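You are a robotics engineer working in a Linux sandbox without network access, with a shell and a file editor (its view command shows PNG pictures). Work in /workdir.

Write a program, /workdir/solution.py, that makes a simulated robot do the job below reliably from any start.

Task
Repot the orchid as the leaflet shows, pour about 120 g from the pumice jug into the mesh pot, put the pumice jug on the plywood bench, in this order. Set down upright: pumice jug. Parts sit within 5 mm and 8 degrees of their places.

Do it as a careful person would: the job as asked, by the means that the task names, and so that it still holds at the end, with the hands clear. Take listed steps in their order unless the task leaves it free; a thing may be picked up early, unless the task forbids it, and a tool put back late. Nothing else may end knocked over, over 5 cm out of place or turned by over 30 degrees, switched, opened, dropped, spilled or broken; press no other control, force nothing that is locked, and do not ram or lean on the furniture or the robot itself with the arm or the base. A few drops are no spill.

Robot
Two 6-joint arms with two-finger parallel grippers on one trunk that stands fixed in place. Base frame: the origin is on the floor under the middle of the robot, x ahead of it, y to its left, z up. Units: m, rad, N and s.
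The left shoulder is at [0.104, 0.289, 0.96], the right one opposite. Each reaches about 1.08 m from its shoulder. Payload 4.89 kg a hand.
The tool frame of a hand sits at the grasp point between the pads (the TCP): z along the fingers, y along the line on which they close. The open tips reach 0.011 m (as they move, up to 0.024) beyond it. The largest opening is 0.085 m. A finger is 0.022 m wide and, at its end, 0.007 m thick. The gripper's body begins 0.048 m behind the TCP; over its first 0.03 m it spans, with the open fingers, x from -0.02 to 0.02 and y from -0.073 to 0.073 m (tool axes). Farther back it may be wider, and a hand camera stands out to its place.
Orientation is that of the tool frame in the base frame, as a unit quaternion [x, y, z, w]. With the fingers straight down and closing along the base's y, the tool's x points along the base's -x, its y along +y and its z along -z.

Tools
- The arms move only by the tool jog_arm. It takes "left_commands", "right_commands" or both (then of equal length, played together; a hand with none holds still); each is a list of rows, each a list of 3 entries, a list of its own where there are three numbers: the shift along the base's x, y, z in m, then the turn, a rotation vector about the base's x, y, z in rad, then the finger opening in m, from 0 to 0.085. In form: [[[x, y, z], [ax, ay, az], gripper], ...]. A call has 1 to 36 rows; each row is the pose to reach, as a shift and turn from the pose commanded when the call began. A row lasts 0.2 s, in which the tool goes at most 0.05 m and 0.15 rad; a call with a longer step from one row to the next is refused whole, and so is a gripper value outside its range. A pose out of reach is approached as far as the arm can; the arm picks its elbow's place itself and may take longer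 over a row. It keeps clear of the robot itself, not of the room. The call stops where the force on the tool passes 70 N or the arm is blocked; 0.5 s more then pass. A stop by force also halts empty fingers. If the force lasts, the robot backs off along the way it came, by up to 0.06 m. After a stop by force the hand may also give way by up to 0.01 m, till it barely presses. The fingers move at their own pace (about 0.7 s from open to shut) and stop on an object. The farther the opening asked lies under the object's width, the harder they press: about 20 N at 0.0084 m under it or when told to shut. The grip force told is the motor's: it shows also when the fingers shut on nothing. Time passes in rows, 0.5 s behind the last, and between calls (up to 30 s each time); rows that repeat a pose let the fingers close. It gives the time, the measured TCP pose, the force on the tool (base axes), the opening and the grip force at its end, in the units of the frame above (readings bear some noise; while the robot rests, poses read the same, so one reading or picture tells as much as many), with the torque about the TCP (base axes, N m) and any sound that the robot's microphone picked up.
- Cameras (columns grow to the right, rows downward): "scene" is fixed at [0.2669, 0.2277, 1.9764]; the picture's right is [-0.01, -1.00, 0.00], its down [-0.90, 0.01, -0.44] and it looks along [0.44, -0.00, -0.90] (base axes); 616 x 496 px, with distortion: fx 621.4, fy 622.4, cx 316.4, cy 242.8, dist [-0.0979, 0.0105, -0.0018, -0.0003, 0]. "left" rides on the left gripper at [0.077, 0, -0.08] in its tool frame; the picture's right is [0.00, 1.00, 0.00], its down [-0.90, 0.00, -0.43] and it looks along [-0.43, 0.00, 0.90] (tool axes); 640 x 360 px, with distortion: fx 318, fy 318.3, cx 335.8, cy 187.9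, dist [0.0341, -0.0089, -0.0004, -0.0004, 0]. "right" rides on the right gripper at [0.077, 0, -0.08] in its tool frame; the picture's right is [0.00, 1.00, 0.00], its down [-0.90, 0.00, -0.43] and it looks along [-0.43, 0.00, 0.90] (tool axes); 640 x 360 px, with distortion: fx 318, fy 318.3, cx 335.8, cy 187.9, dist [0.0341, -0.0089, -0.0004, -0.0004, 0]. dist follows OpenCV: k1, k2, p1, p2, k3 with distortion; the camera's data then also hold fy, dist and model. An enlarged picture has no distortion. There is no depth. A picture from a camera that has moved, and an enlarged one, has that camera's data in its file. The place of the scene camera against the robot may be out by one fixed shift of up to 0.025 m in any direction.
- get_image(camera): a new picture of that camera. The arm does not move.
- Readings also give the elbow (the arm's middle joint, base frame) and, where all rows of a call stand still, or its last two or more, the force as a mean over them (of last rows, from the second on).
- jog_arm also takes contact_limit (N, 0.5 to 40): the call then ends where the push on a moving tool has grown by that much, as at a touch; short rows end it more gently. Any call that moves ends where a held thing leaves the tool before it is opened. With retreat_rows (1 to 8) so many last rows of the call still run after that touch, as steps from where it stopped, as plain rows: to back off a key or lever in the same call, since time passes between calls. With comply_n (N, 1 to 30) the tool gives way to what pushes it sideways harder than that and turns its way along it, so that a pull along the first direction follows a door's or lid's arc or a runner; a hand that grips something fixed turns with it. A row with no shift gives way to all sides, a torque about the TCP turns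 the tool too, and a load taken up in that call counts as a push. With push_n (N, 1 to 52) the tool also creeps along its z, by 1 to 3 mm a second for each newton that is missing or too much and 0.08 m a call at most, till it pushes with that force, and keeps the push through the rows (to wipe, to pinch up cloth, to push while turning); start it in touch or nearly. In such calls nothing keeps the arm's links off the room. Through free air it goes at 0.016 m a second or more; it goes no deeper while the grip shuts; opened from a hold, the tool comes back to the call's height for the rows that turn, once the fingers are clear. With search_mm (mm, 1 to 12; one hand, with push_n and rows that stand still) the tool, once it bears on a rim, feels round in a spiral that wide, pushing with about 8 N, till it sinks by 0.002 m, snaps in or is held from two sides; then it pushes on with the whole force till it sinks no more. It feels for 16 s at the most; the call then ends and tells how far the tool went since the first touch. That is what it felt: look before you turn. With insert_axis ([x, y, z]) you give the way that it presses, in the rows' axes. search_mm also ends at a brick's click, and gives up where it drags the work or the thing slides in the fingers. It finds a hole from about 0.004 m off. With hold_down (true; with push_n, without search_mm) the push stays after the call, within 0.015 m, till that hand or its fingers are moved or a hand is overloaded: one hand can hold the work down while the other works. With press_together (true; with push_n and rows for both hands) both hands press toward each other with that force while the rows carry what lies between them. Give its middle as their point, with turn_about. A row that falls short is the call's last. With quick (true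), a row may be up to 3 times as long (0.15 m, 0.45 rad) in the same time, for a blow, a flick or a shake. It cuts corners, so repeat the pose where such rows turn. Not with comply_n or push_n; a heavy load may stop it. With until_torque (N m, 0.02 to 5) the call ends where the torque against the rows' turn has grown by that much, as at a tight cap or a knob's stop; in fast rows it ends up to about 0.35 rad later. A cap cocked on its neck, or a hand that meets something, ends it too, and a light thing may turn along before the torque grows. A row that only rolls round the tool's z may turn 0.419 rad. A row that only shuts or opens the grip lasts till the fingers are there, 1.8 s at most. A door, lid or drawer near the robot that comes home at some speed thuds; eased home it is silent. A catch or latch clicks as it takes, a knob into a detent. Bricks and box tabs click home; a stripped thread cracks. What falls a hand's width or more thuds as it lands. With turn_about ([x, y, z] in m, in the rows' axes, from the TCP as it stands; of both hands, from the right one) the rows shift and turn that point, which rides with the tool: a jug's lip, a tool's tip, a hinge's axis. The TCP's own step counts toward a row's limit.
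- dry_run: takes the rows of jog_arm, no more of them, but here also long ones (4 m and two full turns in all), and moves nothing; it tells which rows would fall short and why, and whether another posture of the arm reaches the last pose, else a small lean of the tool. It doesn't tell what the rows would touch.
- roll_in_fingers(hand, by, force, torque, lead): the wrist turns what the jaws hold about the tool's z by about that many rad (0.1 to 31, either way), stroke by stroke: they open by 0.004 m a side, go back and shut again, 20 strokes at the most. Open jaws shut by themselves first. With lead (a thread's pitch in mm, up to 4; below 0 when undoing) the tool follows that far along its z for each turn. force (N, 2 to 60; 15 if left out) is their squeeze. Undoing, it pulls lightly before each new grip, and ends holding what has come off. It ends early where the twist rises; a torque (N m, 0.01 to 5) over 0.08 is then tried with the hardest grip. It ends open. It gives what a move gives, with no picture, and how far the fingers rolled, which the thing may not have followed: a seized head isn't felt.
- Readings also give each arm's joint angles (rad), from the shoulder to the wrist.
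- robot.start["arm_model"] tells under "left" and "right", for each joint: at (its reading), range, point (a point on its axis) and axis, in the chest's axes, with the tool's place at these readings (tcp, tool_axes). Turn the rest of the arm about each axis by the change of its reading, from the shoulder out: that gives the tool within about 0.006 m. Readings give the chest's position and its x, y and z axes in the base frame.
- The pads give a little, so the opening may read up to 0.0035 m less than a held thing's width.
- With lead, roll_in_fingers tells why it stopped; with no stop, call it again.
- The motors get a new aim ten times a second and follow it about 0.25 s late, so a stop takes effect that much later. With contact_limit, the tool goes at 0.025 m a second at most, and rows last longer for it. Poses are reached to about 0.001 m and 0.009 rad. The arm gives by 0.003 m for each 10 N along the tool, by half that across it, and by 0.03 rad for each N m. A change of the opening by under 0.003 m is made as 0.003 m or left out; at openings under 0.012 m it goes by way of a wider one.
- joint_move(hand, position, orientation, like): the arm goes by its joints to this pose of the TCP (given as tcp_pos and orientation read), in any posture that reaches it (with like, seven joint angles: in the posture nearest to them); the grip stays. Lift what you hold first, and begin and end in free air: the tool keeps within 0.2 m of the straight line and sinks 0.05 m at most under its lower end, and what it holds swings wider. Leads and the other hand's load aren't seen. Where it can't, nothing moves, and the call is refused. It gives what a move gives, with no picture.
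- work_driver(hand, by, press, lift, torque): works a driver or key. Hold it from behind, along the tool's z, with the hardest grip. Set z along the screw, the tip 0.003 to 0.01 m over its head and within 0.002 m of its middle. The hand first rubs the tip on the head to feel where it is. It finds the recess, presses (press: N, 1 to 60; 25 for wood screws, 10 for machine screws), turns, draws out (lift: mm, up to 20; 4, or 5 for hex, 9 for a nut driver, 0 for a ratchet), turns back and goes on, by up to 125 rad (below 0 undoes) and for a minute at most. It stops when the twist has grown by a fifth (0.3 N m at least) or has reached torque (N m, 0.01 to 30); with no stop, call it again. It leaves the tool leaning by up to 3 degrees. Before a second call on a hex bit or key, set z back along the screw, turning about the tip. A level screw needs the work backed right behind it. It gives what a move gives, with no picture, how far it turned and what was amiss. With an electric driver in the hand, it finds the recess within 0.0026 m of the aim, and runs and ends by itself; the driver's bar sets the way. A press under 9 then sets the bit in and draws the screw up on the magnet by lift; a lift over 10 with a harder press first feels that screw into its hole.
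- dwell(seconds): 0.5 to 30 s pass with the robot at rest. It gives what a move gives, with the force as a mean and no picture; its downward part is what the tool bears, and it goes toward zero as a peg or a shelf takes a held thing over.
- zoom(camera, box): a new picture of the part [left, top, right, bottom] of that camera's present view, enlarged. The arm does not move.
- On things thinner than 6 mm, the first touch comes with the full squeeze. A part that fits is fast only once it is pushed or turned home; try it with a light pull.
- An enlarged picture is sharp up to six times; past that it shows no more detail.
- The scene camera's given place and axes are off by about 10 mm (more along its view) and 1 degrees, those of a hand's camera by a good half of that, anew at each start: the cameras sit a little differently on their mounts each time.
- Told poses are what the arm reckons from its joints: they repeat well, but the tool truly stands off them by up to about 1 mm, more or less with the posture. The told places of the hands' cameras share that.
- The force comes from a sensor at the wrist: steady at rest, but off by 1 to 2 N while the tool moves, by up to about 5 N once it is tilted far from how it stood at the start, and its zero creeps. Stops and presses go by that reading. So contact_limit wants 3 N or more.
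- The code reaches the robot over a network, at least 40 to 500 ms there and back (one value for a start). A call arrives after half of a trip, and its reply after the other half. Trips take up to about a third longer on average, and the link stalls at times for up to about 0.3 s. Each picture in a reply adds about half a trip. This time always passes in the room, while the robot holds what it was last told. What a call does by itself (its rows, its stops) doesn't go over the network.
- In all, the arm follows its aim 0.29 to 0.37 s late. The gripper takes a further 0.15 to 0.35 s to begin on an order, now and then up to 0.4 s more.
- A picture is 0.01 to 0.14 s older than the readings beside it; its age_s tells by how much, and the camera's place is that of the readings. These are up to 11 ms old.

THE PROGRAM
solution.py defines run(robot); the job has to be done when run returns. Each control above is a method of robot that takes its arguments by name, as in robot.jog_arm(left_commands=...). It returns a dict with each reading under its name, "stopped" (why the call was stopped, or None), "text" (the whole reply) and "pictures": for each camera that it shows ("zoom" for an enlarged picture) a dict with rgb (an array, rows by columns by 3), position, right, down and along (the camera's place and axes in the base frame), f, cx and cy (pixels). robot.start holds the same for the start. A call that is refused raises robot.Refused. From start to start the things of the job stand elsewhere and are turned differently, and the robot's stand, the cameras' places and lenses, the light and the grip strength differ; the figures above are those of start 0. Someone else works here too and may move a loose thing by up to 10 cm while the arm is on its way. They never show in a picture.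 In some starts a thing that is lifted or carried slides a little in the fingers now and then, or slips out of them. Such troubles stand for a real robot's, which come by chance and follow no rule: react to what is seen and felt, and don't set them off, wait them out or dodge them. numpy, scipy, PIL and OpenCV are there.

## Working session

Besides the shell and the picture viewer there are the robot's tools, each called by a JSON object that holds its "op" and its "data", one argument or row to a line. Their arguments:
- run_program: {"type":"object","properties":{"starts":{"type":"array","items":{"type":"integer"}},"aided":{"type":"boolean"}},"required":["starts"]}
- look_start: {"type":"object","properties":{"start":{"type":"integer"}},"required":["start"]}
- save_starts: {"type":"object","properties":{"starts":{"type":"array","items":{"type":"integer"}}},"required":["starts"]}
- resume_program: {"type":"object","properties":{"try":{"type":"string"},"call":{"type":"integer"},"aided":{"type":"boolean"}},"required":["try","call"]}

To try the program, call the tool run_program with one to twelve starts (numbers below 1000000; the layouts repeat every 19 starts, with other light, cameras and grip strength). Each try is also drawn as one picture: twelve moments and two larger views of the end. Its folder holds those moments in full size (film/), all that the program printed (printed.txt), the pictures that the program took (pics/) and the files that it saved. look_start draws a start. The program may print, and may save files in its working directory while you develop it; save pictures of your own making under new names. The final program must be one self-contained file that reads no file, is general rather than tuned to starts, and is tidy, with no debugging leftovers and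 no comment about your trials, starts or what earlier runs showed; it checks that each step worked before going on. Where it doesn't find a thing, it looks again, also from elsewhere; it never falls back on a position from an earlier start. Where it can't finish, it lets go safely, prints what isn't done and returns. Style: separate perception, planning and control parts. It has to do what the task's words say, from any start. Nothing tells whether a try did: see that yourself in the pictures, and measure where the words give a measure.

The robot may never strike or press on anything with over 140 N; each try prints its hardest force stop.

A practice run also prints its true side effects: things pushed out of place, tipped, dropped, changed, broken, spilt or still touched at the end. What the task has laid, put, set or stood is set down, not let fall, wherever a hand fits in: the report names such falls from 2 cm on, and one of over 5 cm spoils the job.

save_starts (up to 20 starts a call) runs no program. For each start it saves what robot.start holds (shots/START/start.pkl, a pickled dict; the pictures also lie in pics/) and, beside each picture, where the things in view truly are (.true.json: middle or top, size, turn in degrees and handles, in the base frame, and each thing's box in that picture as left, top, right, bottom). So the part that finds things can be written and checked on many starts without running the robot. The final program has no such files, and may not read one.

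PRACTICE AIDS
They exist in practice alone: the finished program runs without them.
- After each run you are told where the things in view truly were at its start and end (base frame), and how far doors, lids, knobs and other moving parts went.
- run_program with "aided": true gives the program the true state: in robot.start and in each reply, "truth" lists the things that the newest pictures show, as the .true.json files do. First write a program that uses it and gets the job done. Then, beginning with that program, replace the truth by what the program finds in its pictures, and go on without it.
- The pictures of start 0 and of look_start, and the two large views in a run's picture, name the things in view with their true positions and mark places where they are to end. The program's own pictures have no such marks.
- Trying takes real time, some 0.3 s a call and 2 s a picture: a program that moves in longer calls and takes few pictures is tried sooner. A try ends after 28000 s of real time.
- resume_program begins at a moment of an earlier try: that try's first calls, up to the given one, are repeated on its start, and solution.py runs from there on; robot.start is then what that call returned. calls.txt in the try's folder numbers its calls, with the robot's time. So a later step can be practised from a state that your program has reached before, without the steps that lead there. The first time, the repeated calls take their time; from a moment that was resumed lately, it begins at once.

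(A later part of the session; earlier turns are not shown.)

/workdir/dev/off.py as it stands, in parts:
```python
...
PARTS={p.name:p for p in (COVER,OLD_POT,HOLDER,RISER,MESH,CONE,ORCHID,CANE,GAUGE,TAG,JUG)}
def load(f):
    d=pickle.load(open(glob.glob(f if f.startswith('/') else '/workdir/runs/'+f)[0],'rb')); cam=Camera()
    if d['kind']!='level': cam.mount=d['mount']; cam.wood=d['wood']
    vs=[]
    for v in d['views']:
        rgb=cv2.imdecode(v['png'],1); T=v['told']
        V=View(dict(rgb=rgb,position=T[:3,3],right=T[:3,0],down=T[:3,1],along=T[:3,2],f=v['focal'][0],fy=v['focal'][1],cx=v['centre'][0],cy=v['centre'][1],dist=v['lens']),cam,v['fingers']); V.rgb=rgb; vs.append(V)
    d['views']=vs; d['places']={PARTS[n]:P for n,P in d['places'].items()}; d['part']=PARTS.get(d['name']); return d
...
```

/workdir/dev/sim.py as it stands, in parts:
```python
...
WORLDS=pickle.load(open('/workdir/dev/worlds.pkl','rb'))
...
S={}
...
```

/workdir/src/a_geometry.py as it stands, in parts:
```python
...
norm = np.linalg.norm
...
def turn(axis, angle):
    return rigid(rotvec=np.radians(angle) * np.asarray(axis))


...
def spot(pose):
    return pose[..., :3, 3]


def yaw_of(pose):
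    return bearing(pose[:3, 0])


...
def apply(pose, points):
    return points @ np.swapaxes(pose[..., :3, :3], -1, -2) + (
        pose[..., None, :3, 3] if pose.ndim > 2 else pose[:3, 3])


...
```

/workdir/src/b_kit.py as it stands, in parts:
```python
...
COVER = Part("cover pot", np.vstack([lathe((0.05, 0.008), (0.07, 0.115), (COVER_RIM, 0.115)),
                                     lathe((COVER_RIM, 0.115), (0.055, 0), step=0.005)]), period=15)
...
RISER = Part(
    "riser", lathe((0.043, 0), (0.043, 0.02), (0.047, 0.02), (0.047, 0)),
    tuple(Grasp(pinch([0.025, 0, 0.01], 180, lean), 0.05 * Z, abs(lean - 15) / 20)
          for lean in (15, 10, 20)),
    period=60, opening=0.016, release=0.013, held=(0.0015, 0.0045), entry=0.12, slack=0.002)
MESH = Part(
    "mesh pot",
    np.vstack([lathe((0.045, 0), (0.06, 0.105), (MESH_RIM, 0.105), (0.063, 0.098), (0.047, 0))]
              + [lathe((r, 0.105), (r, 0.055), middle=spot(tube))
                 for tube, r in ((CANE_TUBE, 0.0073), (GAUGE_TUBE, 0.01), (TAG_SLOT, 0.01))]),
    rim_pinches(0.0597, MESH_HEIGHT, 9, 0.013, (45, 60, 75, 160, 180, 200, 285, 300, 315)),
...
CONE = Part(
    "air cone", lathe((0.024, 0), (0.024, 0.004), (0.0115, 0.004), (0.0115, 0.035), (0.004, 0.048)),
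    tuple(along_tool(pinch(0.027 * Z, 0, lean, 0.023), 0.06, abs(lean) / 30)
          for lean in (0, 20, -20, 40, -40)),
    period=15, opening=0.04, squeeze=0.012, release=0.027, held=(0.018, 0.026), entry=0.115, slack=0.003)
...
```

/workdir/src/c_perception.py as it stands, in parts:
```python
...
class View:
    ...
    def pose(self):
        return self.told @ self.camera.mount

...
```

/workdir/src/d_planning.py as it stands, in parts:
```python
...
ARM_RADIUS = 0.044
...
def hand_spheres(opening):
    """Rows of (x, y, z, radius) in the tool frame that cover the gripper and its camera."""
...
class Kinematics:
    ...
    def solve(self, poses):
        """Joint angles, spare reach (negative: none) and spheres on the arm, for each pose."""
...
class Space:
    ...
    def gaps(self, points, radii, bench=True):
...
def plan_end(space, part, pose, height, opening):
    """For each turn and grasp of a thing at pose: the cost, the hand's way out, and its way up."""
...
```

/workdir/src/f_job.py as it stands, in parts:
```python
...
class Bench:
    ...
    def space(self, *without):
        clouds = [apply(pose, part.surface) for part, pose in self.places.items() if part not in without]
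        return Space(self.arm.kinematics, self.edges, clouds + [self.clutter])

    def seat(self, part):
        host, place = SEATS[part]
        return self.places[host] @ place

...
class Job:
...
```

```bash
cd /workdir; cat src/f_job*
```

```text
# ======================================================================================
# The job
# ======================================================================================

# The right hand keeps out of the way, with its camera looking across the bench.
WATCHING = at([0.6, -0.42, 1.2], 90) @ turn(Y, -40) @ DOWN
# The jug is held up here, well over the bench, for that camera to look down into it.
SHOWING = at([0.7, -0.12, 1.04], 155)
OVER_THE_JUG = at(spot(SHOWING) + 0.39 * Z, 60) @ DOWN
# Until the bench has been seen, everything under this level and beyond this side counts as solid.
UNSEEN = np.array([0.3, 0.53, 1.02])
# The middle of the space in front of the arm that is searched, at the usual height of a bench.
SEARCHED = np.array([0.75, 0.2, 0.74])
OVERVIEW = [at((x, y, z), yaw) @ turn(Y, pitch) @ DOWN for x, y, z, yaw, pitch in (
    (0.5, 0.2, 1.2, 0, 0), (0.7, 0.2, 1.15, 60, -20), (0.7, -0.05, 1.2, 90, 20),
    (0.75, 0.35, 1.2, -60, 0), (0.8, 0.45, 1.2, -90, 20), (0.8, 0.15, 1.15, -90, -20))]
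# Views for measuring the camera's mount: what to look at, heading, slant and spin.
CALIBRATION = ((RISER, 70, 35, 0), (RISER, 0, 10, 0), (RISER, -70, 35, 0), (RISER, -20, 30, -110),
               (COVER, 0, 45, 0), (COVER, 0, 20, 70))
# Views for measuring a thing: distance, and the heading and slant of each.
SIDES = {COVER: (0.28, (0, 20)), RISER: (0.26, (0, 12)), MESH: (0.24, (0, 20)), CONE: (0.24, (0, 15)),
         ORCHID: (0.34, (45, 35), (-30, 35)), CANE: (0.28, (45, 40), (-30, 40)),
         GAUGE: (0.2, (30, 40), (-35, 40)), TAG: (0.2, (30, 40), (-35, 40)), JUG: (0.28, (0, 20))}
# Places tried in turn where a thing does not go in, along and across the camera's view.
NUDGES = 0.0018 * np.array([(0, 0), (1, 0), (-1, 0), (0, 1), (0, -1), (2, 0), (-2, 0),
                            (1, 1), (1, -1), (-1, -1), (-1, 1), (3, 0), (-3, 0)])


class Bench:
    """Keeps track of where things are, and takes the hand's camera round to find out."""

    def __init__(self, arm):
        self.arm, self.places = arm, {}
        self.edges, self.clutter = UNSEEN, np.zeros((1, 3))

    def space(self, *without):
        clouds = [apply(pose, part.surface) for part, pose in self.places.items() if part not in without]
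        return Space(self.arm.kinematics, self.edges, clouds + [self.clutter])

    def seat(self, part):
        host, place = SEATS[part]
        return self.places[host] @ place

    def in_pot(self, part):
        return part != COVER and norm((spot(self.places[part]) - spot(self.places[COVER]))[:2]) < COVER_RIM

    def seated(self, part):
        """Whether a part sits in its place; round parts may face any way, and the tag is turned by its slot."""
        error = inv(self.seat(part)) @ self.places[part]
        turned_right = part.period <= 15 or part == TAG or abs(wrap(yaw_of(error), part.period)) < 5
        return turned_right and norm(spot(error)) < 0.0045 and tilt_of(error) < 6

    def reach(self, poses):
        """Takes the empty hand to the first of the poses to which there is a way, and opens it."""
        space = self.space()
        for pose in poses:
            way = space.route(self.arm.aim, pose, max(self.arm.opening, 0.01))
            if way is not None:
                self.arm.travel([*way[::2], pose])
                if self.arm.opening < 0.085:
                    self.arm.grip(0.085)
                return
        raise Failed("the hand has no way to go")

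    def overview(self):
        views = []
        for pose in OVERVIEW:
            self.reach([pose])
            views.append(self.arm.picture())
        return views

    def view(self, part, distance, heading, slant, spin=0, used=()):
        points = apply(self.places[part], part.surface)
        blockers = self.space(part, COVER, MESH, HOLDER, OLD_POT, RISER, CONE)
        self.reach(viewpoints(self.space(), blockers, self.arm.lens, (points.min(0) + points.max(0)) / 2,
                              distance, heading, slant, spin, used))
        return self.arm.picture(points)

    def note(self, part, pose):
        """Keeps a measured pose. The cover pot is round, and the tag's two faces look alike."""
        if part == COVER:
            pose = at(spot(pose))
        if part == TAG and pose[:3, 0] @ self.places.get(TAG, DOWN)[:3, 0] < 0:
            pose = pose @ turn(Z, 180)
        self.places[part] = pose
        if part == ORCHID and not self.in_pot(part):
            self.places[OLD_POT] = at([*spot(pose)[:2], self.level()])

    def level(self):
        return self.places[COVER][2, 3] if COVER in self.places else SEARCHED[2]

    def search(self, part, views, ruled_out=()):
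        """Notes the likeliest place of a thing on the bench that no other thing takes up."""
        middle, radius = (spot(self.places[CANE]), 0.13) if part == TAG and not self.in_pot(CANE) else (SEARCHED, 0.45)
        places = around(np.r_[middle[:2], self.level() + part.foot], radius)
        others = [spot(pose) for other, pose in self.places.items() if other not in (part, HOLDER, OLD_POT)]
        for other in [*others, *ruled_out]:
            places = places[norm((places - other)[:, :2], axis=1) > 0.035]
        self.note(part, find(LOOKS[part], part.period, views, places)[0])

    def survey(self):
        """Finds the bench and everything on it, and measures how the camera sits on the hand."""
        camera, views = self.arm.camera, self.overview()
        balance(camera, views)
        for parts in ((COVER,), (RISER, MESH)):
            for part in parts:
                self.search(part, views)
            self.places = calibrate(camera, list(product(self.places, views)), self.places)
        for part in (ORCHID, JUG, CONE, CANE, TAG):
            self.search(part, views)
        cane, tag = spot(self.places[CANE]), spot(self.places[TAG])
        self.places[GAUGE] = at((cane + tag) / 2)
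        self.places[HOLDER] = at((cane + tag) / 2 - GAUGE.foot * Z, bearing(cane - tag) + 90)
        self.edges, self.clutter = survey_bench(views, self.level(), self.places)
        sightings = [(part, self.view(part, 0.26, *side)) for part, *side in CALIBRATION]
        cover = calibrate(camera, sightings + list(product((COVER, RISER), views)), self.places)[COVER]
        shift = at(spot(cover) - spot(self.places[COVER]))
        self.places = {part: shift @ pose for part, pose in self.places.items()}
        self.edges, self.clutter = survey_bench(views, self.level(), self.places)

    def measure(self, part, aside=0):
        """Measures a thing from close by; False if it is not about where it was thought to be."""
        distance, *sides = SIDES[part]
        views = []
        for heading, slant in sides:
            views.append(self.view(part, distance, heading + aside, slant, used=[spot(view.pose) for view in views]))
        guess = self.places[part]
        looks, radius = (bare(part), 0.012) if self.in_pot(part) else (LOOKS[part], 0.024)
        pose, support = find(looks, part.period, views, around(spot(guess), radius))
        if support < looks.enough + 0.1:
            pose, support = max([(pose, support)] + [fit(bare(part), views, start, plays(0.005, 0.008, 5, 5))
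                                                     for start in (pose, guess)], key=lambda pair: pair[1])
        if support < looks.enough:
            return False
        self.note(part, pose)
        if self.in_pot(part) and part not in (RISER, MESH):
            pose, support = fit(bare(MESH), views, self.places[MESH], plays(0.002, 0.001, yaw=2))
            if support > 0.5:
                self.note(MESH, pose)
        return True

    def look(self, part):
        """Measures a thing, from elsewhere if need be, and searches the bench if it is gone."""
        if self.measure(part) or self.measure(part, aside=-40):
            return
        belief, ruled_out = self.places[part], []
        for _ in range(2):
            self.search(part, self.overview(), ruled_out)
            if self.measure(part):
                return
            ruled_out.append(spot(self.places[part]))
        self.places[part] = belief
        raise Failed(f"the {part.name} is not to be found")

    def still_there(self, part):
        guess = self.places[part]
        pose, support = fit(bare(part), [self.arm.picture(apply(guess, part.surface))], guess,
                            plays(0.0015, 0.0005, yaw=1.5))
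        return support > 0.45 and norm(spot(pose) - spot(guess)) < 0.004


class Hand:
    """Takes things and puts them in their places."""

    def __init__(self, arm, bench):
        self.arm, self.bench = arm, bench
        self.plan = None            # the transfer under way while the hand holds a thing

    def choose(self, part, goals):
        """The cheapest transfer that the hand can get to and carry out, with the way to it."""
        space, whole = self.bench.space(part), self.bench.space()
        for plan in islice(plan_transfers(space, part, self.bench.places[part], goals), 20):
            if space.route(plan.lift[-1], plan.entry[0], part.held[1], load_points(part, plan.held),
                           spot(plan.held)) is not None:
                way = whole.route(self.arm.aim, plan.approach[0], part.opening)
                if way is not None:
                    return plan, way
        return None

    def get_ready(self, part, offers):
        """Takes the open hand up to a thing, for the first set of goals on offer that it can go to."""
        unmoved = False
        for _ in range(3):
            choice = next(filter(None, (self.choose(part, goals) for goals in offers())), None)
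            if choice is None:
                raise Failed(f"there is no way to move the {part.name}")
            plan, way = choice
            self.arm.opening = part.opening
            self.arm.travel([*way[::2], way[-1]])
            if unmoved or self.bench.still_there(part):
                return plan
            before = spot(self.bench.places[part])
            self.bench.look(part)
            unmoved = norm(spot(self.bench.places[part]) - before) < 0.004
        raise Failed(f"the {part.name} does not stay where it is")

    def take(self, part, offers):
        plan = self.get_ready(part, offers)
        if not self.arm.feel(plan.approach):
            self.arm.follow(plan.approach[:1], 0.01)
            raise Failed(f"the fingers met something on their way to the {part.name}")
        self.plan = plan
        self.arm.grip(part.squeeze)
        if not (self.arm.holds(part) and self.arm.follow(plan.lift, 0.01) and self.arm.holds(part)):
            raise Failed(f"the {part.name} is not in the hand")

    def carry(self, tool):
        """Takes the hand with the held thing to a pose."""
        arm, part, held = self.arm, self.plan.part, self.plan.held
        way = self.bench.space(part).route(arm.aim, tool, arm.width() + 0.002,
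                                           load_points(part, held), spot(held))
        if way is None:
            raise Failed(f"there is no way to carry the {part.name}")
        arm.travel([*way[::2], way[-1]])
        if not arm.holds(part):
            raise Failed(f"the {part.name} is no longer in the hand")

    def check_grip(self):
        """Looks at the held thing, and allows for it if it has slid."""
        arm, part, held = self.arm, self.plan.part, self.plan.held
        if np.isfinite(part.slack):
            seen, support = held_pose(part, arm.picture(apply(arm.pose() @ held, part.surface)), arm.pose(), held)
            if support > 0.5 and norm(spot(seen) - spot(held)) > part.slack:
                self.plan = self.plan.regripped(seen)

    def lower(self):
        """Lowers the held thing until it rests in its place, feeling for the opening if it is blocked."""
        arm, entry = self.arm, self.plan.entry
        seat, path = entry[-1], entry[:-1]
        across = toward(bearing(seat[:3, 1]))
        for nudge in NUDGES * (2 if np.isfinite(self.plan.part.slack) else 1):
            shift = at(nudge @ [np.cross(across, Z), across])
            free = arm.feel(shift @ [*path, at(0.005 * Z) @ seat]) and arm.feel([shift @ at(-0.008 * Z) @ seat], 0.001)
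            height = arm.pose()[2, 3] - seat[2, 3]
            if not arm.holds(self.plan.part):
                break
            if not free and height < 0.018:
                return
            clear = entry[0] if free else at(0.006 * Z) @ inv(shift) @ arm.pose()
            arm.follow([shift @ clear], 0.01)
            path = [clear, *(pose for pose in entry[:-1] if pose[2, 3] < clear[2, 3] - 0.003)]
        arm.follow(entry[:1], 0.01)
        raise Failed(f"the {self.plan.part.name} does not go into its place")

    def put(self):
        self.carry(self.plan.entry[0])
        self.check_grip()
        self.lower()
        plan, self.plan = self.plan, None
        shift = at(spot(self.arm.pose()) - spot(plan.entry[-1]))
        self.bench.places[plan.part] = plan.goal
        self.arm.grip(plan.part.release)
        self.arm.follow(shift @ plan.retreat, 0.01)

    def free(self):
        """After a mishap: puts back what is still held, or sets it down on the spot, and lets go."""
        if self.plan is None:
            return
        arm, plan = self.arm, self.plan
        if arm.holds(plan.part):
            try:
                self.plan = plan.undone()
                return self.put()
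            except Failed:
                pose = arm.aim @ plan.held
                upright = at(spot(pose), yaw_of(pose)) @ inv(plan.held)
                arm.feel([upright, at(-0.3 * Z) @ upright])
        self.plan = None
        arm.grip(plan.part.opening)
        arm.feel([at(spot(plan.approach[0]) - spot(plan.approach[-1])) @ arm.aim])

    def install(self, part):
        """Moves a part until it is seen to sit in its place."""
        bench = self.bench
        for _ in range(4):
            bench.look(part)
            if bench.seated(part):
                return
            near = norm(spot(bench.seat(part)) - spot(bench.places[part])) < 0.012
            handled = replace(part, lift=0.004, entry=0.004) if near else (
                replace(part, lift=part.entry) if bench.in_pot(part) else part)

            def offers():
                yield [(bench.seat(part), 0)]
                yield from detours(bench.space(part), part, bench.places[part], bench.seat(part))

            self.take(handled, offers)
            self.put()
        raise Failed(f"the {part.name} does not sit in its place")


class Pouring:
    """Pours in rounds, and reads in between how far the level in the jug has sunk."""

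    def __init__(self, hand, watcher):
        self.hand, self.watcher, self.arm, self.bench = hand, watcher, hand.arm, hand.bench
        self.held, self.firm = None, False      # the jug in the tool frame, and whether that grip is good
        self.levels, self.stirred = [], True    # the levels read, and whether the last one is out of date

    def poured(self):
        return GRAMS_A_METRE * (self.levels[0] - self.levels[-1]) if self.levels else 0.0

    def align_watcher(self):
        cover = self.bench.places[COVER]
        if not align(self.watcher.picture(apply(cover, COVER.surface)), cover):
            raise Failed("the other hand's camera does not see the cover pot")

    def take_jug(self):
        """Takes the jug by its handle; if that is out of reach, the jug is first moved by its rim."""
        bench, hand = self.bench, self.hand
        bench.look(JUG)
        jug = pouring_jug(bench.space(JUG), bench.places[MESH])
        if taking_cost(bench.space(JUG), jug, bench.places[JUG]) > min(grasp.cost for grasp in jug.grasps) + 1:
            hand.take(JUG, lambda: [jug_stations(bench.space(JUG), jug, bench.places[COVER])])
            hand.put()
            bench.look(JUG)
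        hand.take(jug, lambda: [[(bench.places[JUG], 0)]])
        self.held, self.firm = hand.plan.held, True

    def watch_jug(self):
        """Looks at the held jug from the side, allows for any slide, and judges the grip."""
        tool, plan = self.arm.pose(), self.hand.plan
        seen, support = hanging_pose(self.watcher.picture(apply(tool @ self.held, JUG.surface)), tool, self.held)
        slide = norm(apply(seen, HANDLE_CORNER) - HANDLE_DEPTH * Z)
        if support < 0.25 or slide > 0.025 or not self.arm.holds(plan.part):
            raise Failed("the jug is not seen in the hand")
        self.held, self.firm = seen, slide < 0.009 and np.degrees(norm(rotvec(seen, plan.held))) < 9
        self.hand.plan = plan.regripped(at(spot(seen) - spot(plan.held)) @ plan.held)

    def move_jug(self, poses, angle=4.8):
        self.arm.travel(np.array(poses) @ inv(self.held), angle)

    def read_level(self):
        """Looks into the jug with the other hand's camera; pumice that has been tipped is first shaken level."""
        self.hand.carry(SHOWING @ inv(self.held))
        if self.levels:
            self.move_jug([swayed(SHOWING, angle) for angle in (30, 60, 60, 30, 0, -33, -33, 0)], 8)
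        self.watch_jug()
        views, jugs = [], []
        try:
            self.watcher.travel([OVER_THE_JUG @ inv(self.watcher.lens)])
            for angle in (-8, 8, 0):
                self.move_jug([swayed(SHOWING, angle)])
                jugs.append(self.arm.pose() @ self.held)
                views.append(self.watcher.picture(apply(SHOWING, circle(0.06, JUG_HEIGHT, 12))))
        finally:
            self.watcher.travel([WATCHING])
        self.levels.append(pumice_level(views, jugs))
        self.stirred = False

    def tip(self, tilts):
        """Rocks the jug over the pot once at each tilt, so that the grains trickle; it stops if the grip gives."""
        pot, space = self.bench.places[MESH], self.bench.space(JUG)
        roll = pouring_roll(space, pot, inv(self.hand.plan.held))[1]
        way = [tipped(pot, tilt, roll) for tilt in (45, 55, 65, 78)]
        self.hand.carry(way[0] @ inv(self.held))
        try:
            self.move_jug(way[:3])
            for tilt in tilts:
                self.watch_jug()
                rocking = [tipped(pot, tilt, roll + rock) for rock in ROCKING]
                self.firm &= np.isfinite(space.strain(np.array(rocking) @ inv(self.held)))
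                if not self.firm:
                    break
                if not self.stirred:
                    self.stirred = True
                    self.move_jug([way[3], rocking[0]])
                self.move_jug(rocking, 8.3)
        finally:
            self.move_jug(way[3 if self.stirred else 2::-1])

    def pour(self):
        for _ in range(20):
            if self.hand.plan is None:
                self.take_jug()
            if self.stirred:
                self.read_level()
            missing = GRAMS_TO_POUR - self.poured()
            if missing < 5:
                return
            if self.firm:
                self.tip(pouring_tilts(self.levels[-1], missing))
            if not self.firm:
                self.hand.put()
        raise Failed(f"only about {self.poured():.0f} g came out of the jug")

    def put_jug_down(self):
        if self.hand.plan is not None:
            self.hand.put()
        self.bench.look(JUG)


class Job:
    def __init__(self, robot):
        self.arm, self.watcher = Arm(robot, "left"), Arm(robot, "right")
        self.bench = Bench(self.arm)
        self.hand = Hand(self.arm, self.bench)
        self.pouring = Pouring(self.hand, self.watcher)

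    def run(self):
        """Does the steps in order, each again after a mishap, and gives those that are not done."""
        steps = [("finding the things", self.bench.survey), ("getting a second view", self.pouring.align_watcher)]
        steps += [(f"placing the {part.name}", partial(self.hand.install, part)) for part in SEATS]
        steps += [("pouring the pumice", self.pouring.pour), ("setting the jug down", self.pouring.put_jug_down)]
        self.watcher.follow([WATCHING])
        self.arm.follow(OVERVIEW[:1])
        mishaps = 0
        while steps and mishaps < 4:
            name, step = steps[0]
            try:
                step()
                steps, mishaps = steps[1:], 0
            except Failed as failure:
                print(f"While {name}: {failure}.")
                mishaps += 1
                self.hand.free()
        with suppress(Failed):
            self.bench.reach(OVERVIEW)
        return [name for name, _ in steps]


def run(robot):
    job = Job(robot)
    undone = job.run()
    print("Not done: " + ", ".join(undone) if undone else f"Done; about {job.pouring.poured():.0f} g were poured.")
```

```bash
cd /workdir; cat dev/trace.py dev/x_pour.py dev/sim.py dev/off.py dev/mkworlds.py
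```

```text
import pickle as _pk, time as _tm, traceback as _tb
np.set_printoptions(precision=1,suppress=True,linewidth=200)
_S={'n':0,'job':None}
def log(*a):
    j=_S['job']
    with open('log.txt','a') as f: print(f"{j.arm.reading['time']:5.0f}" if j else '',*a,file=f)
def _pack(views):
    return [dict(png=cv2.imencode('.png',np.uint8(np.round(np.exp(v.light)-8)))[1],told=v.told,focal=v.focal,centre=v.centre,lens=v.lens,fingers=v.fingers) for v in views]
def _save(kind,name,views,**more):
    _S['n']+=1; j=_S['job']
    _pk.dump(dict(kind=kind,name=name,views=_pack(views),places={p.name:P for p,P in j.bench.places.items()},tool=j.arm.pose(),width=j.arm.width(),mount=j.arm.camera.mount,wood=j.arm.camera.wood,edges=j.bench.edges,**more),open(f"d{_S['n']:03d}_{kind}_{name.replace(' ','')}.pkl",'wb'))
def _fmt(P): return f"[{P[0,3]*1000:.1f} {P[1,3]*1000:.1f} {P[2,3]*1000:.1f}] yaw {yaw_of(P):.1f} tilt {tilt_of(P):.1f}"
def _hook(owner,name,after):
    old=owner[name] if isinstance(owner,dict) else getattr(owner,name)
    def new(*a,**k):
        r=old(*a,**k); after(r,*a,**k); return r
    owner.__setitem__(name,new) if isinstance(owner,dict) else setattr(owner,name,new)
_G=globals(); _V=[]; _F=[]
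_hook(Job,'__init__',lambda r,j,rb:_S.update(job=j))
_hook(Arm,'picture',lambda r,*a:_V.append(r))
_hook(_G,'fit',lambda r,*a:_F.append(r))
_hook(_G,'find',lambda r,*a:(_F.clear(),_F.append(r)))
def _flush(kind,name,**m): _save(kind,name,_V,**m); _V.clear()
_hook(Bench,'overview',lambda r,b:_flush('survey','all'))
_hook(Bench,'search',lambda r,b,p,*a:log('search',p.name,_fmt(b.places[p]),f'su {_F[0][1]:.2f}'))
def _sv(r,b):
    _flush('calib','all',clutter=b.clutter); m=b.arm.camera.mount; log('mount',spot(m)*1000,np.degrees(rotvec(np.eye(4),m))*10,'edges',b.edges*1000,'cover',_fmt(b.places[COVER]))
_hook(Bench,'survey',_sv)
def _ms(r,b,p,**k):
    e=inv(b.seat(p))@b.places[p] if p in SEATS and b.in_pot(p) else None
    log('look' if r else 'MISSED',p.name,_fmt(b.places[p]),'su',*[f'{s:.2f}' for _,s in _F[:4]],*(('SEAT',spot(e)*1000,round(wrap(yaw_of(e),p.period),1),b.seated(p)) if e is not None else ())); _flush('look',p.name)
_hook(Bench,'measure',_ms)
def _st(r,b,p):
    if not r or _F[-1][1]<0.55: log('near' if r else 'NOT THERE',p.name,_fmt(_F[-1][0]),f'{_F[-1][1]:.2f}')
    _flush('near',p.name)
_hook(Bench,'still_there',_st)
def _hp(r,p,v,tool,held):
    log('  held',p.name,tool[:3,:3]@(spot(r[0])-spot(held))*1000,f'ang {np.degrees(norm(rotvec(r[0],held))):.1f} su {r[1]:.2f}'); _flush('carried',p.name,held=held)
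_hook(_G,'held_pose',_hp)
_hook(Hand,'take',lambda r,h,p,o:log('  took',p.name,'w',h.arm.width(),'F',h.arm.reading['left_finger_force'],'tool',_fmt(h.arm.pose())))
_feel=Arm.feel; _N=[]
_hook(Arm,'feel',lambda r,a,*x:_N.append(r))
_lw=Hand.lower
def _lower(h):
    _N.clear()
    try: _lw(h)
    finally: log('  lowered',h.plan.part.name,'feels',len(_N),(spot(h.arm.pose())-spot(h.plan.entry[-1]))*1000)
Hand.lower=_lower
def _al(r,v,c): log('align',r,(spot(v.pose)-spot(v.told))*1000,f'{_F[-1][1]:.2f}'); _flush('align','cover')
_hook(_G,'align',_al)
_L=[None]
def _wj(r,p):
    sl=(apply(p.held,HANDLE_CORNER)-HANDLE_DEPTH*Z)*1000; sw=np.degrees(rotvec(p.hand.plan.held,p.held))[1]; P=p.arm.pose()@p.held; t=_T.get('pumice jug')
    now=np.r_[sl,sw]
    if _L[0] is None or abs(now-_L[0]).max()>3.5 or _F[-1][1]<0.4 or not p.firm:
        log('   jug slid',sl[::2],'swing',round(sw,1),f'su {_F[-1][1]:.2f} tilt {tilt_of(P):.1f}','' if p.firm else 'LOOSE',*(('err',(apply(P,np.array([0.019,0,0.0625]))-t['centre'])*1000,round(tilt_of(P)-t['tilt'],1)) if t else ()))
    _L[0]=now; _flush('side','jug',held=p.held,true=t)
_hook(Pouring,'watch_jug',_wj)
_hook(Pouring,'tip',lambda r,p,t:log('TIP',len(t),np.array(t)[[0,-1]]))
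_hook(Pouring,'read_level',lambda r,p:log('POURED',round(p.poured(),1),'level',round(_S['level']*1000,1)))
_pl=pumice_level
def pumice_level(views,jugs):
    _save('level','jug',views,jugs=jugs); r=_pl(views,jugs); _S['level']=r; return r
_fh=Hand.free
def _free(j):
    import sys; log('MISHAP',sys.exc_info()[1],'| w',j.arm.width(),_fmt(j.arm.pose()),j.arm.reading['stopped']); _fh(j)
Hand.free=_free

_T={}
_NAMES={RISER:'pot riser',MESH:'mesh pot',CONE:'air cone',ORCHID:'potbound orchid',CANE:'green cane',GAUGE:'water level gauge',TAG:'yellow name tag',JUG:'pumice jug',COVER:'glazed cover pot'}
def _true(part):
    t=_T.get(_NAMES[part])
    if t is None: return None
    c=np.array(t['centre']); c[2]=t['foot_top_z'][0]; y=t['yaw']
    if part==JUG: c=c-0.019*toward(y)
    if part==ORCHID: c=c+0.0043*toward(y)-0.004*Z
    if part in (MESH,COVER): y+=90
    if part==TAG: y-=90
    return at(c,y)
class _Spy:
    def __init__(s,r): s._r=r
    def __getattr__(s,n):
        f=getattr(s._r,n)
        if n not in ('zoom','get_image'): return f
        def g(**k):
            r=f(**k); _T.update({t['name']:t for t in r.get('truth') or []}); return r
        return g
def _tl(r,b,p,**k):
    P=_true(p)
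    if P is not None:
        M=b.places[p]; m=apply(M,0.1*Z)-0.1*Z if p==CANE else spot(M)
        log('    TRUE',p.name,'meas-true',(m-spot(P))*1000,round(wrap(yaw_of(M)-yaw_of(P),p.period),1),'tilt',_T[_NAMES[p]]['tilt'])
_hook(Bench,'measure',_tl)
_run=run
def run(robot):
    _T.update({t['name']:t for t in robot.start.get('truth') or []})
    _run(_Spy(robot))

def _setup(robot):
    _T.update({t['name']:t for t in robot.start.get('truth') or []})
    robot=_Spy(robot); job=Job(robot); b=job.bench; arm=job.arm
    job.watcher.follow([WATCHING]); b.reach([OVERVIEW[3]]); robot.get_image(camera='scene'); robot.get_image(camera='left')
    b.places={p:_true(p) for p in _NAMES if _true(p) is not None}
    g=spot(b.places[GAUGE]); C=np.array([round(g[0]+0.145,2),round(g[1]-0.14-0.001,2)+0.001,0.74])
    b.places[COVER]=at(C); b.places[HOLDER]=at(C+[-0.145,0.14,0])
    b.edges=np.array([C[0]-0.265,C[1]+0.374,0.74]); b.clutter=np.vstack([block(C+[-0.2,-0.7,0],C+[0.1,-0.385,0.125],0.01),apply(b.places[MESH],MESH.surface)])
    m=spot(b.places[MESH]); cand=[np.array([x,C[1]+y,0.74]) for x in (0.62,0.66,0.7,0.74) for y in (-0.25,-0.2,-0.15,-0.1,0) if x>C[0]-0.2]
    b.places[MESH]=at(max(cand,key=lambda c:min(norm(c-m),norm(c-C),0.2)+0.1*c[1])+0.08*Z); log('pot',spot(b.places[MESH])*1000)
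    def look(part):
        robot.get_image(camera='scene'); robot.get_image(camera='left'); b.places[part]=_true(part)
    b.look=look; b.still_there=lambda p:True
    sp=b.space; b.space=lambda *w:sp(MESH,*w)
    job.hand.check_grip=lambda:None
    return robot,job,b,arm


def run(robot):
    robot,job,b,arm=_setup(robot); p=job.pouring
    p.align_watcher()
    for k in range(3):
        try: p.pour(); break
        except Failed as f: job.hand.free()
    Ls=[_S['level']]
    for k in range(2):
        p.read_level(); Ls.append(_S['level'])
    p.put_jug_down()
    print('levels',round(p.levels[0]*1000,1),np.array(Ls)*1000)
"""kinematic dry run: sim.py [pour|all] seeds-per-world [worlds...]"""
from off import *
import io,contextlib
WORLDS=pickle.load(open('/workdir/dev/worlds.pkl','rb'))
START=pickle.load(open('/workdir/shots/0/start.pkl','rb'))
class FV:
    def __init__(s,pose): s.pose=pose
class Rb:
    start=START; Refused=KeyError
S={}
def play(a,poses,**o):
    poses=np.array(poses); sp=a.kinematics.solve(poses)[1]
    S['rows']+=len(poses)+3
    if a.side=='left':
        h=S['job'].hand; pl=h.plan
        gap=S['true'].gaps(apply(poses,hand_spheres(max(a.opening,0.01))[:,:3]),hand_spheres(max(a.opening,0.01))[:,3],False).min()
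        gap=min(gap,S['true'].gaps(a.kinematics.solve(poses)[2],ARM_RADIUS,False).min())
        if pl is not None: gap=min(gap,S['true'].gaps(apply(poses,load_points(pl.part,pl.held)),0,False).min())
        S['gap']=min(S['gap'],gap)
        if sp.min()<-0.004: S['notes'].append(f'SHORT {sp.min():.3f}')
    a.aim=poses[-1]; a.at=a.aim; return True
Arm.play=play
_p=Arm.pose; Arm.pose=lambda a: getattr(a,'at',None) if hasattr(a,'at') else _p(a)
Arm.width=lambda a: a.opening if S['job'].hand.plan is None else np.mean(S['job'].hand.plan.part.held)
Arm.holds=lambda a,p: a.opening==p.squeeze
Arm.picture=lambda a,pts=None: FV(a.pose()@a.lens)
def measure(b,part,aside=0):
    distance,*sides=SIDES[part]; views=[]
    for heading,slant in sides: views.append(b.view(part,distance,heading+aside,slant,used=[spot(v.pose) for v in views]))
    b.note(part,at(S['rng'].normal(size=3)*[0.0005,0.0005,0.0003])@b.places[part]); return True
Bench.measure=measure; Bench.still_there=lambda b,p:True
Hand.check_grip=lambda h:None
Hand.lower=lambda h:h.arm.follow(h.plan.entry,0.01)
def watch(p):
    if S['slide'] and S['rng'].random()<0.06:
        r=S['rng']; p.held=at((r.normal()*0.003,0,r.normal()*0.003))@p.held@at(HANDLE_CORNER)@turn(Y,r.uniform(-3,9))@at(-HANDLE_CORNER)
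    plan=p.hand.plan; seen=p.held; slide=norm(apply(seen,HANDLE_CORNER)-HANDLE_DEPTH*Z)
    p.firm=slide<0.009 and np.degrees(norm(rotvec(seen,plan.held)))<9
    p.hand.plan=plan.regripped(at(spot(seen)-spot(plan.held))@plan.held)
Pouring.watch_jug=watch
def level(v,j):
    S['n']+=1; return 0.07-[0,100,120,120][min(S['n']-1,3)]/2520
mod.pumice_level=level
_take=Hand.take
def take(h,p,o):
    _take(h,p,o); S['takes'].append(p.name[:4]+('%+d'%round(tilt_of(h.arm.aim)-90) if p.name=='pumice jug' and tilt_of(h.arm.aim)<120 else '')+('@%.0f,%.0f'%tuple((spot(h.plan.goal)-S['C'])[:2]*100) if p==JUG else ''))
Hand.take=take
RAD={RISER:0.05,MESH:0.07,CONE:0.027,JUG:0.065,ORCHID:0.09,COVER:0.078}
def shuffle(b,rng,parts):
    C=spot(b.places[COVER])
    for p in parts:
        for _ in range(300):
            q=spot(b.places[p])+np.r_[rng.uniform(-0.08,0.08,2),0]; P=at(q,rng.uniform(-180,180) if p!=ORCHID else rng.uniform(-125,-60))
            pts=apply(P,p.surface[::7]); sp=b.space(p,OLD_POT)
            if sp.tree.query(pts)[0].min()>0.02 and pts[:,0].min()>C[0]-0.255 and C[1]-0.37<pts[:,1].min() and q[1]<C[1]+0.3 and q[0]<C[0]+0.14 and norm((q-C)[:2])>0.1: b.note(p,P); break
def one(w,seed,mode):
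    W=WORLDS[w]; rng=np.random.default_rng(seed*1000+w); S.update(rows=0,gap=1,notes=[],takes=[],n=0,rng=rng,slide=seed>0)
    j=Job(Rb); S['job']=j; b=j.bench; b.places={PARTS[n]:P for n,P in W['places'].items()}; b.edges=W['edges']; b.clutter=W['clutter']; C=S['C']=spot(b.places[COVER])
    S['true']=Space(b.arm.kinematics,b.edges,[block(C+[-0.147,-0.75,0],C+[-0.113,-0.389,0.035],0.005)]+[lathe((0.006,0),(0.006,h),middle=(C+(-0.13,-0.415-0.052*k,0))[:2])+C[2]*Z for k,h in enumerate((0.083,0.129,0.113,0.099))])
    if seed: shuffle(b,rng,(JUG,RISER,MESH,CONE,ORCHID))
    jug=b.places[JUG]
    Bench.survey=lambda b:None; Pouring.align_watcher=lambda p:None
    if mode=='pour':
        for p in SEATS: b.places[p]=b.seat(p)
        Hand.install=lambda h,p:None
    out=io.StringIO(); t=time.time()
    with contextlib.redirect_stdout(out): und=j.run()
    msgs=dict(Counter(out.getvalue().splitlines()+S['notes']))
    takes=[t for t in S['takes'] if t.startswith('pumi')]; extra=len(S['takes'])-len(takes)-(7 if mode=='all' else 0)
    print(w,seed,'C %.2f %.2f'%tuple(C[:2]),'jug %.0f,%.0f/%.0f'%(*(spot(jug)-C)[:2]*100,yaw_of(jug)),'FAIL' if und else 'ok',' '.join(t[4:] for t in takes[:4]),f'+{extra}' if extra else '','gap %.0f'%(S['gap']*1000) if S['gap']<0.02 else '','%.0fs'%(time.time()-t),msgs or '',flush=True)
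if __name__=='__main__':
    mode=sys.argv[1]; seeds=eval(sys.argv[2]); ws=list(map(int,sys.argv[3:])) or sorted(WORLDS)
    from multiprocessing import Pool
    with Pool(2) as P: P.starmap(one,[(w,s,mode) for s in seeds for w in ws],1)
import sys,glob,pickle,os,time
os.environ['OMP_NUM_THREADS']='1'
src=''.join(open(f).read() for f in sorted(glob.glob('/workdir/src/[a-f]_*.py')))
import types
mod=types.ModuleType('sol'); sys.modules['sol']=mod; exec(compile(src,'sol','exec'),mod.__dict__); mod.log=lambda *a:None
globals().update({k:v for k,v in mod.__dict__.items() if not k.startswith('__')})
np.set_printoptions(precision=1,suppress=True,linewidth=200)
PARTS={p.name:p for p in (COVER,OLD_POT,HOLDER,RISER,MESH,CONE,ORCHID,CANE,GAUGE,TAG,JUG)}
def load(f):
    d=pickle.load(open(glob.glob(f if f.startswith('/') else '/workdir/runs/'+f)[0],'rb')); cam=Camera()
    if d['kind']!='level': cam.mount=d['mount']; cam.wood=d['wood']
    vs=[]
    for v in d['views']:
        rgb=cv2.imdecode(v['png'],1); T=v['told']
        V=View(dict(rgb=rgb,position=T[:3,3],right=T[:3,0],down=T[:3,1],along=T[:3,2],f=v['focal'][0],fy=v['focal'][1],cx=v['centre'][0],cy=v['centre'][1],dist=v['lens']),cam,v['fingers']); V.rgb=rgb; vs.append(V)
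    d['views']=vs; d['places']={PARTS[n]:P for n,P in d['places'].items()}; d['part']=PARTS.get(d['name']); return d
def draw(view,items,k=1):
    im=cv2.resize(view.rgb[...,::-1],None,fx=k,fy=k,interpolation=cv2.INTER_CUBIC).copy()
    for looks,P,col in items:
        for x,y in view.project(outline(looks,P[None],view)[0][:,0]): cv2.circle(im,(int((x+.5)*k),int((y+.5)*k)),1,col,-1)
    return im
def fmt(P): return f"[{P[0,3]*1000:.1f} {P[1,3]*1000:.1f} {P[2,3]*1000:.1f}] yaw {yaw_of(P):.1f} tilt {tilt_of(P):.1f}"
from off import *
W={}
for f in sorted(glob.glob('/workdir/runs/04[2-5]*/d002_calib*')):
    s=int(f.split('/')[3].split('start')[1]); d=load(f.replace('d002_calib','d001_survey')); c=load(f); V=d['views']; cam=V[0].camera; cam.wood=Camera().wood; balance(cam,V); cam.mount=c['mount']
    C=spot(c['places'][COVER]); e,cl=survey_bench(V,C[2],c['places'])
    W[s]=dict(edges=e,clutter=cl,places={p.name:P for p,P in c['places'].items()})
pickle.dump(W,open('worlds.pkl','wb')); print(sorted(W),sorted({s%19 for s in W}))
```

View /workdir/start0/pics/000_scene.png

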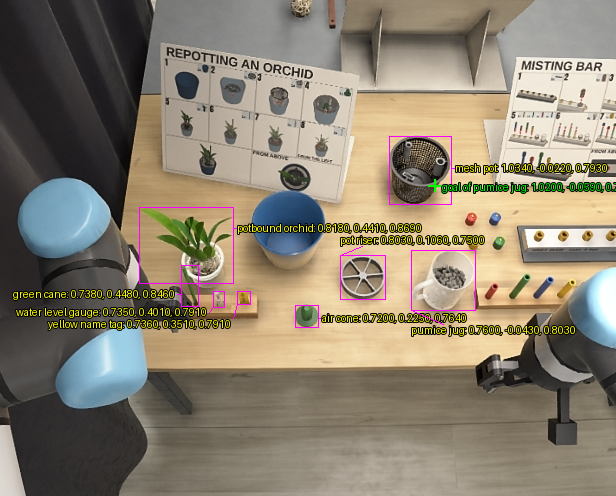

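```bash
cd /workdir/dev; cat > t2.py <<'EOF'
from sim import *
W=WORLDS[154]; j=Job(Rb); S['job']=j; b=j.bench; b.places={PARTS[n]:P for n,P in W['places'].items()}; b.edges=W['edges']; b.clutter=W['clutter']; C=spot(b.places[COVER])
print('C',C*1000,'edges',b.edges*1000)
for p,P in b.places.items(): print(p.name,(spot(P)-C)*1000,round(yaw_of(P)))
for p in (RISER,MESH): b.places[p]=b.seat(p)
sp=b.space(CONE); c=spot(b.places[CONE])
near=b.clutter[norm((b.clutter-c)[:,:2],axis=1)<0.1]
print(len(near))
for z in np.unique(near[:,2].round(3)):
    q=near[abs(near[:,2]-z)<0.002]; d=norm((q-c)[:,:2],axis=1); print(z,len(q),round(d.min()*1000),(q[d.argmin()]-c)*1000)
t,_,_=plan_end(sp,CONE,b.places[CONE],CONE.lift,CONE.opening); print(t.T.round(1))
EOF
python3 t2.py; ls ../runs | grep -E "04[3-5]"
```

```text
C [779.9 161.3 739.7] edges [516.  532.  739.7]
cover pot [0. 0. 0.] 0
riser [-168.1 -134.5   -2. ] 32
mesh pot [  68.7 -270.3   -0.5] -76
orchid [-45.7 225.3   2.5] -103
old pot [-45.7 225.3   0. ] 0
pumice jug [-126.1 -264.2   -0.2] -179
air cone [136.8 126.7  -0.9] 6
cane [-145.8  190.2    6.7] 14
name tag [-145.8   90.6    5.4] -177
gauge [-145.8  140.4    6. ] 0
holder [-145.8  140.4    0. ] 180
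1108
0.752 57 44 [43.3  4.  12.9]
0.764 57 44 [43.3  4.  24.9]
0.776 57 44 [43.3  4.  36.9]
0.788 57 44 [43.3  4.  48.9]
0.8 56 44 [43.3  4.  60.9]
0.812 55 44 [43.3  4.  72.9]
0.824 55 44 [43.3  4.  84.9]
0.836 55 44 [43.3  4.  96.9]
0.848 54 44 [ 43.3   4.  108.9]
0.86 54 44 [ 43.3   4.  120.9]
0.872 53 44 [ 43.3   4.  132.9]
0.884 52 44 [ 43.3   4.  144.9]
0.896 51 44 [ 43.3   4.  156.9]
0.908 50 44 [ 43.3   4.  168.9]
0.92 50 44 [ 43.3   4.  180.9]
0.932 50 44 [ 43.3   4.  192.9]
0.944 49 44 [ 43.3   4.  204.9]
0.956 49 44 [ 43.3   4.  216.9]
0.968 49 44 [ 43.3   4.  228.9]
0.98 49 44 [ 43.3   4.  240.9]
0.992 49 44 [ 43.3   4.  252.9]
[[inf inf inf inf inf inf inf inf inf inf inf inf inf inf inf inf inf inf inf inf inf inf inf inf]
 [inf inf inf inf inf inf inf inf inf inf inf inf inf inf inf inf inf inf inf inf inf inf inf inf]
 [inf inf inf inf inf inf inf inf inf inf inf inf inf inf inf inf inf inf inf inf inf inf inf inf]
 [inf inf inf inf inf inf inf inf inf inf inf inf inf inf inf inf inf inf inf inf inf inf inf inf]
 [inf inf inf inf inf inf inf inf inf inf inf inf inf inf inf inf inf inf inf inf inf inf inf inf]]
043_start115
043_start116
043_start118
043_start119
043_start121
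043_start123
043_start136
044_start152
044_start153
044_start154
044_start155
044_start156
044_start157
044_start158
044_start159
044_start160
044_start161
045_start162
045_start163
045_start164
045_start165
045_start166
045_start167
045_start168
045_start169
045_start170
```

```bash
cd /workdir/dev; cat >> t2.py <<'EOF'
part=CONE; pose=b.places[CONE]
for k,g in enumerate(part.grasps):
    rows=[]
    for a in range(0,360,15):
        tool=pose@turn(Z,a)@g.tool; hs=hand_spheres(part.opening); pts=apply(tool,hs[:,:3]); j_,spare,arm=sp.arm.solve(tool[None])
        rows.append((a,round(sp.gaps(pts,hs[:,3])*1000),round(sp.gaps(arm,ARM_RADIUS)[0]*1000),round(spare[0]*1000)))
    print(k,rows)
top=b.clutter[b.clutter[:,2]>0.98]
import matplotlib; matplotlib.use('Agg')
EOF
python3 t2.py 2>&1 | tail -8; cat t1.py
```

```text
2 [(0, 22, -43, 139), (15, -5, -42, 130), (30, -19, -41, 115), (45, -19, -22, 96), (60, -6, -8, 74), (75, -5, 8, 50), (90, -5, -11, 26), (105, -24, -22, 3), (120, -36, -23, -17), (135, -36, -24, -32), (150, -37, -24, -42), (165, -38, -24, -46), (180, -38, -24, -43), (195, -36, -24, -34), (210, -37, -24, -19), (225, -32, -16, 0), (240, -17, -1, 23), (255, -4, 10, 48), (270, -6, -11, 73), (285, -4, -32, 96), (300, 4, -41, 116), (315, 17, -43, 131), (330, 22, -42, 140), (345, 22, -43, 142)]
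3 [(0, -37, -37, -137), (15, -38, -38, -121), (30, -38, -29, -95), (45, -35, -13, -58), (60, -18, -32, -17), (75, -4, -41, 34), (90, -4, -40, 83), (105, 1, -43, 93), (120, 16, -38, 106), (135, 10, -42, 112), (150, -2, -43, 55), (165, -4, -43, 3), (180, 10, -10, -8), (195, -4, -22, 43), (210, -14, -42, 99), (225, -13, -41, 111), (240, -3, -28, 84), (255, -3, -15, 40), (270, -12, -29, -17), (285, -32, -37, -50), (300, -37, -39, -88), (315, -36, -39, -116), (330, -38, -38, -134), (345, -38, -36, -141)]
4 [(0, 10, -10, 185), (15, -8, -22, 173), (30, -19, -42, 138), (45, -19, -41, 111), (60, -6, -28, 84), (75, -3, -15, 40), (90, -12, -29, -17), (105, -32, -37, -50), (120, -37, -39, -88), (135, -36, -39, -116), (150, -38, -38, -134), (165, -38, -36, -141), (180, -37, -37, -137), (195, -38, -38, -121), (210, -38, -29, -95), (225, -35, -13, -58), (240, -18, -32, -17), (255, -4, -41, 34), (270, -4, -40, 83), (285, 1, -43, 93), (300, 16, -38, 106), (315, 10, -42, 131), (330, -2, -43, 165), (345, -4, -43, 188)]
Traceback (most recent call last):
  File "/workdir/dev/t2.py", line 20, in <module>
    import matplotlib; matplotlib.use('Agg')
    ^^^^^^^^^^^^^^^^^
ModuleNotFoundError: No module named 'matplotlib'
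from off import *
WORLDS=pickle.load(open('/workdir/dev/worlds.pkl','rb')); ims=[]
for w in [w for w in sorted(WORLDS) if w>150]:
    W=WORLDS[w]; P={PARTS[n]:x for n,x in W['places'].items()}; C=spot(P[COVER]); e=W['edges']; cl=W['clutter']
    im=np.full((200,300,3),255,np.uint8); im[:,-1]=0
    px=lambda p:(int((C[1]+0.4-p[1])*330),int((C[0]+0.28-p[0])*330))
    for p in sorted(cl,key=lambda p:p[2]):
        h=min(1,(p[2]-C[2])/0.25); x,y=px(p); cv2.rectangle(im,(x-2,y-2),(x+1,y+1),(int(255*(1-h)),0,int(255*h)),-1)
    for part,T in P.items():
        for p in apply(T,part.surface[::25]): cv2.circle(im,px(p),1,(0,160,0),-1)
    for k in range(5): cv2.circle(im,px(C+(-0.13,-0.415-0.052*k,0)),6,(0,0,0),1)
    cv2.line(im,px((e[0],0.7)),px((e[0],-0.6)),(0,0,0)); cv2.putText(im,str(w),(5,195),0,0.5,(0,0,0)); ims.append(im)
ims+=[ims[0]*0]*3
cv2.imwrite('/tmp/a.png',np.vstack([np.hstack(ims[i:i+5]) for i in (0,5,10,15)]))
d=load('045_start170/d001*'); cv2.imwrite('/tmp/b.png',np.vstack([np.hstack([v.rgb[...,::-1] for v in d['views'][i:i+2]]) for i in (2,4)]))
```

```bash
cd /workdir/dev; python3 t1.py; python3 - <<'EOF'
from off import *
d=load('044_start154/d001*'); cv2.imwrite('/tmp/b.png',np.vstack([np.hstack([v.rgb[...,::-1] for v in d['views'][i:i+2]]) for i in (0,2,4)]))
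EOF
```

```text
(no output)
```

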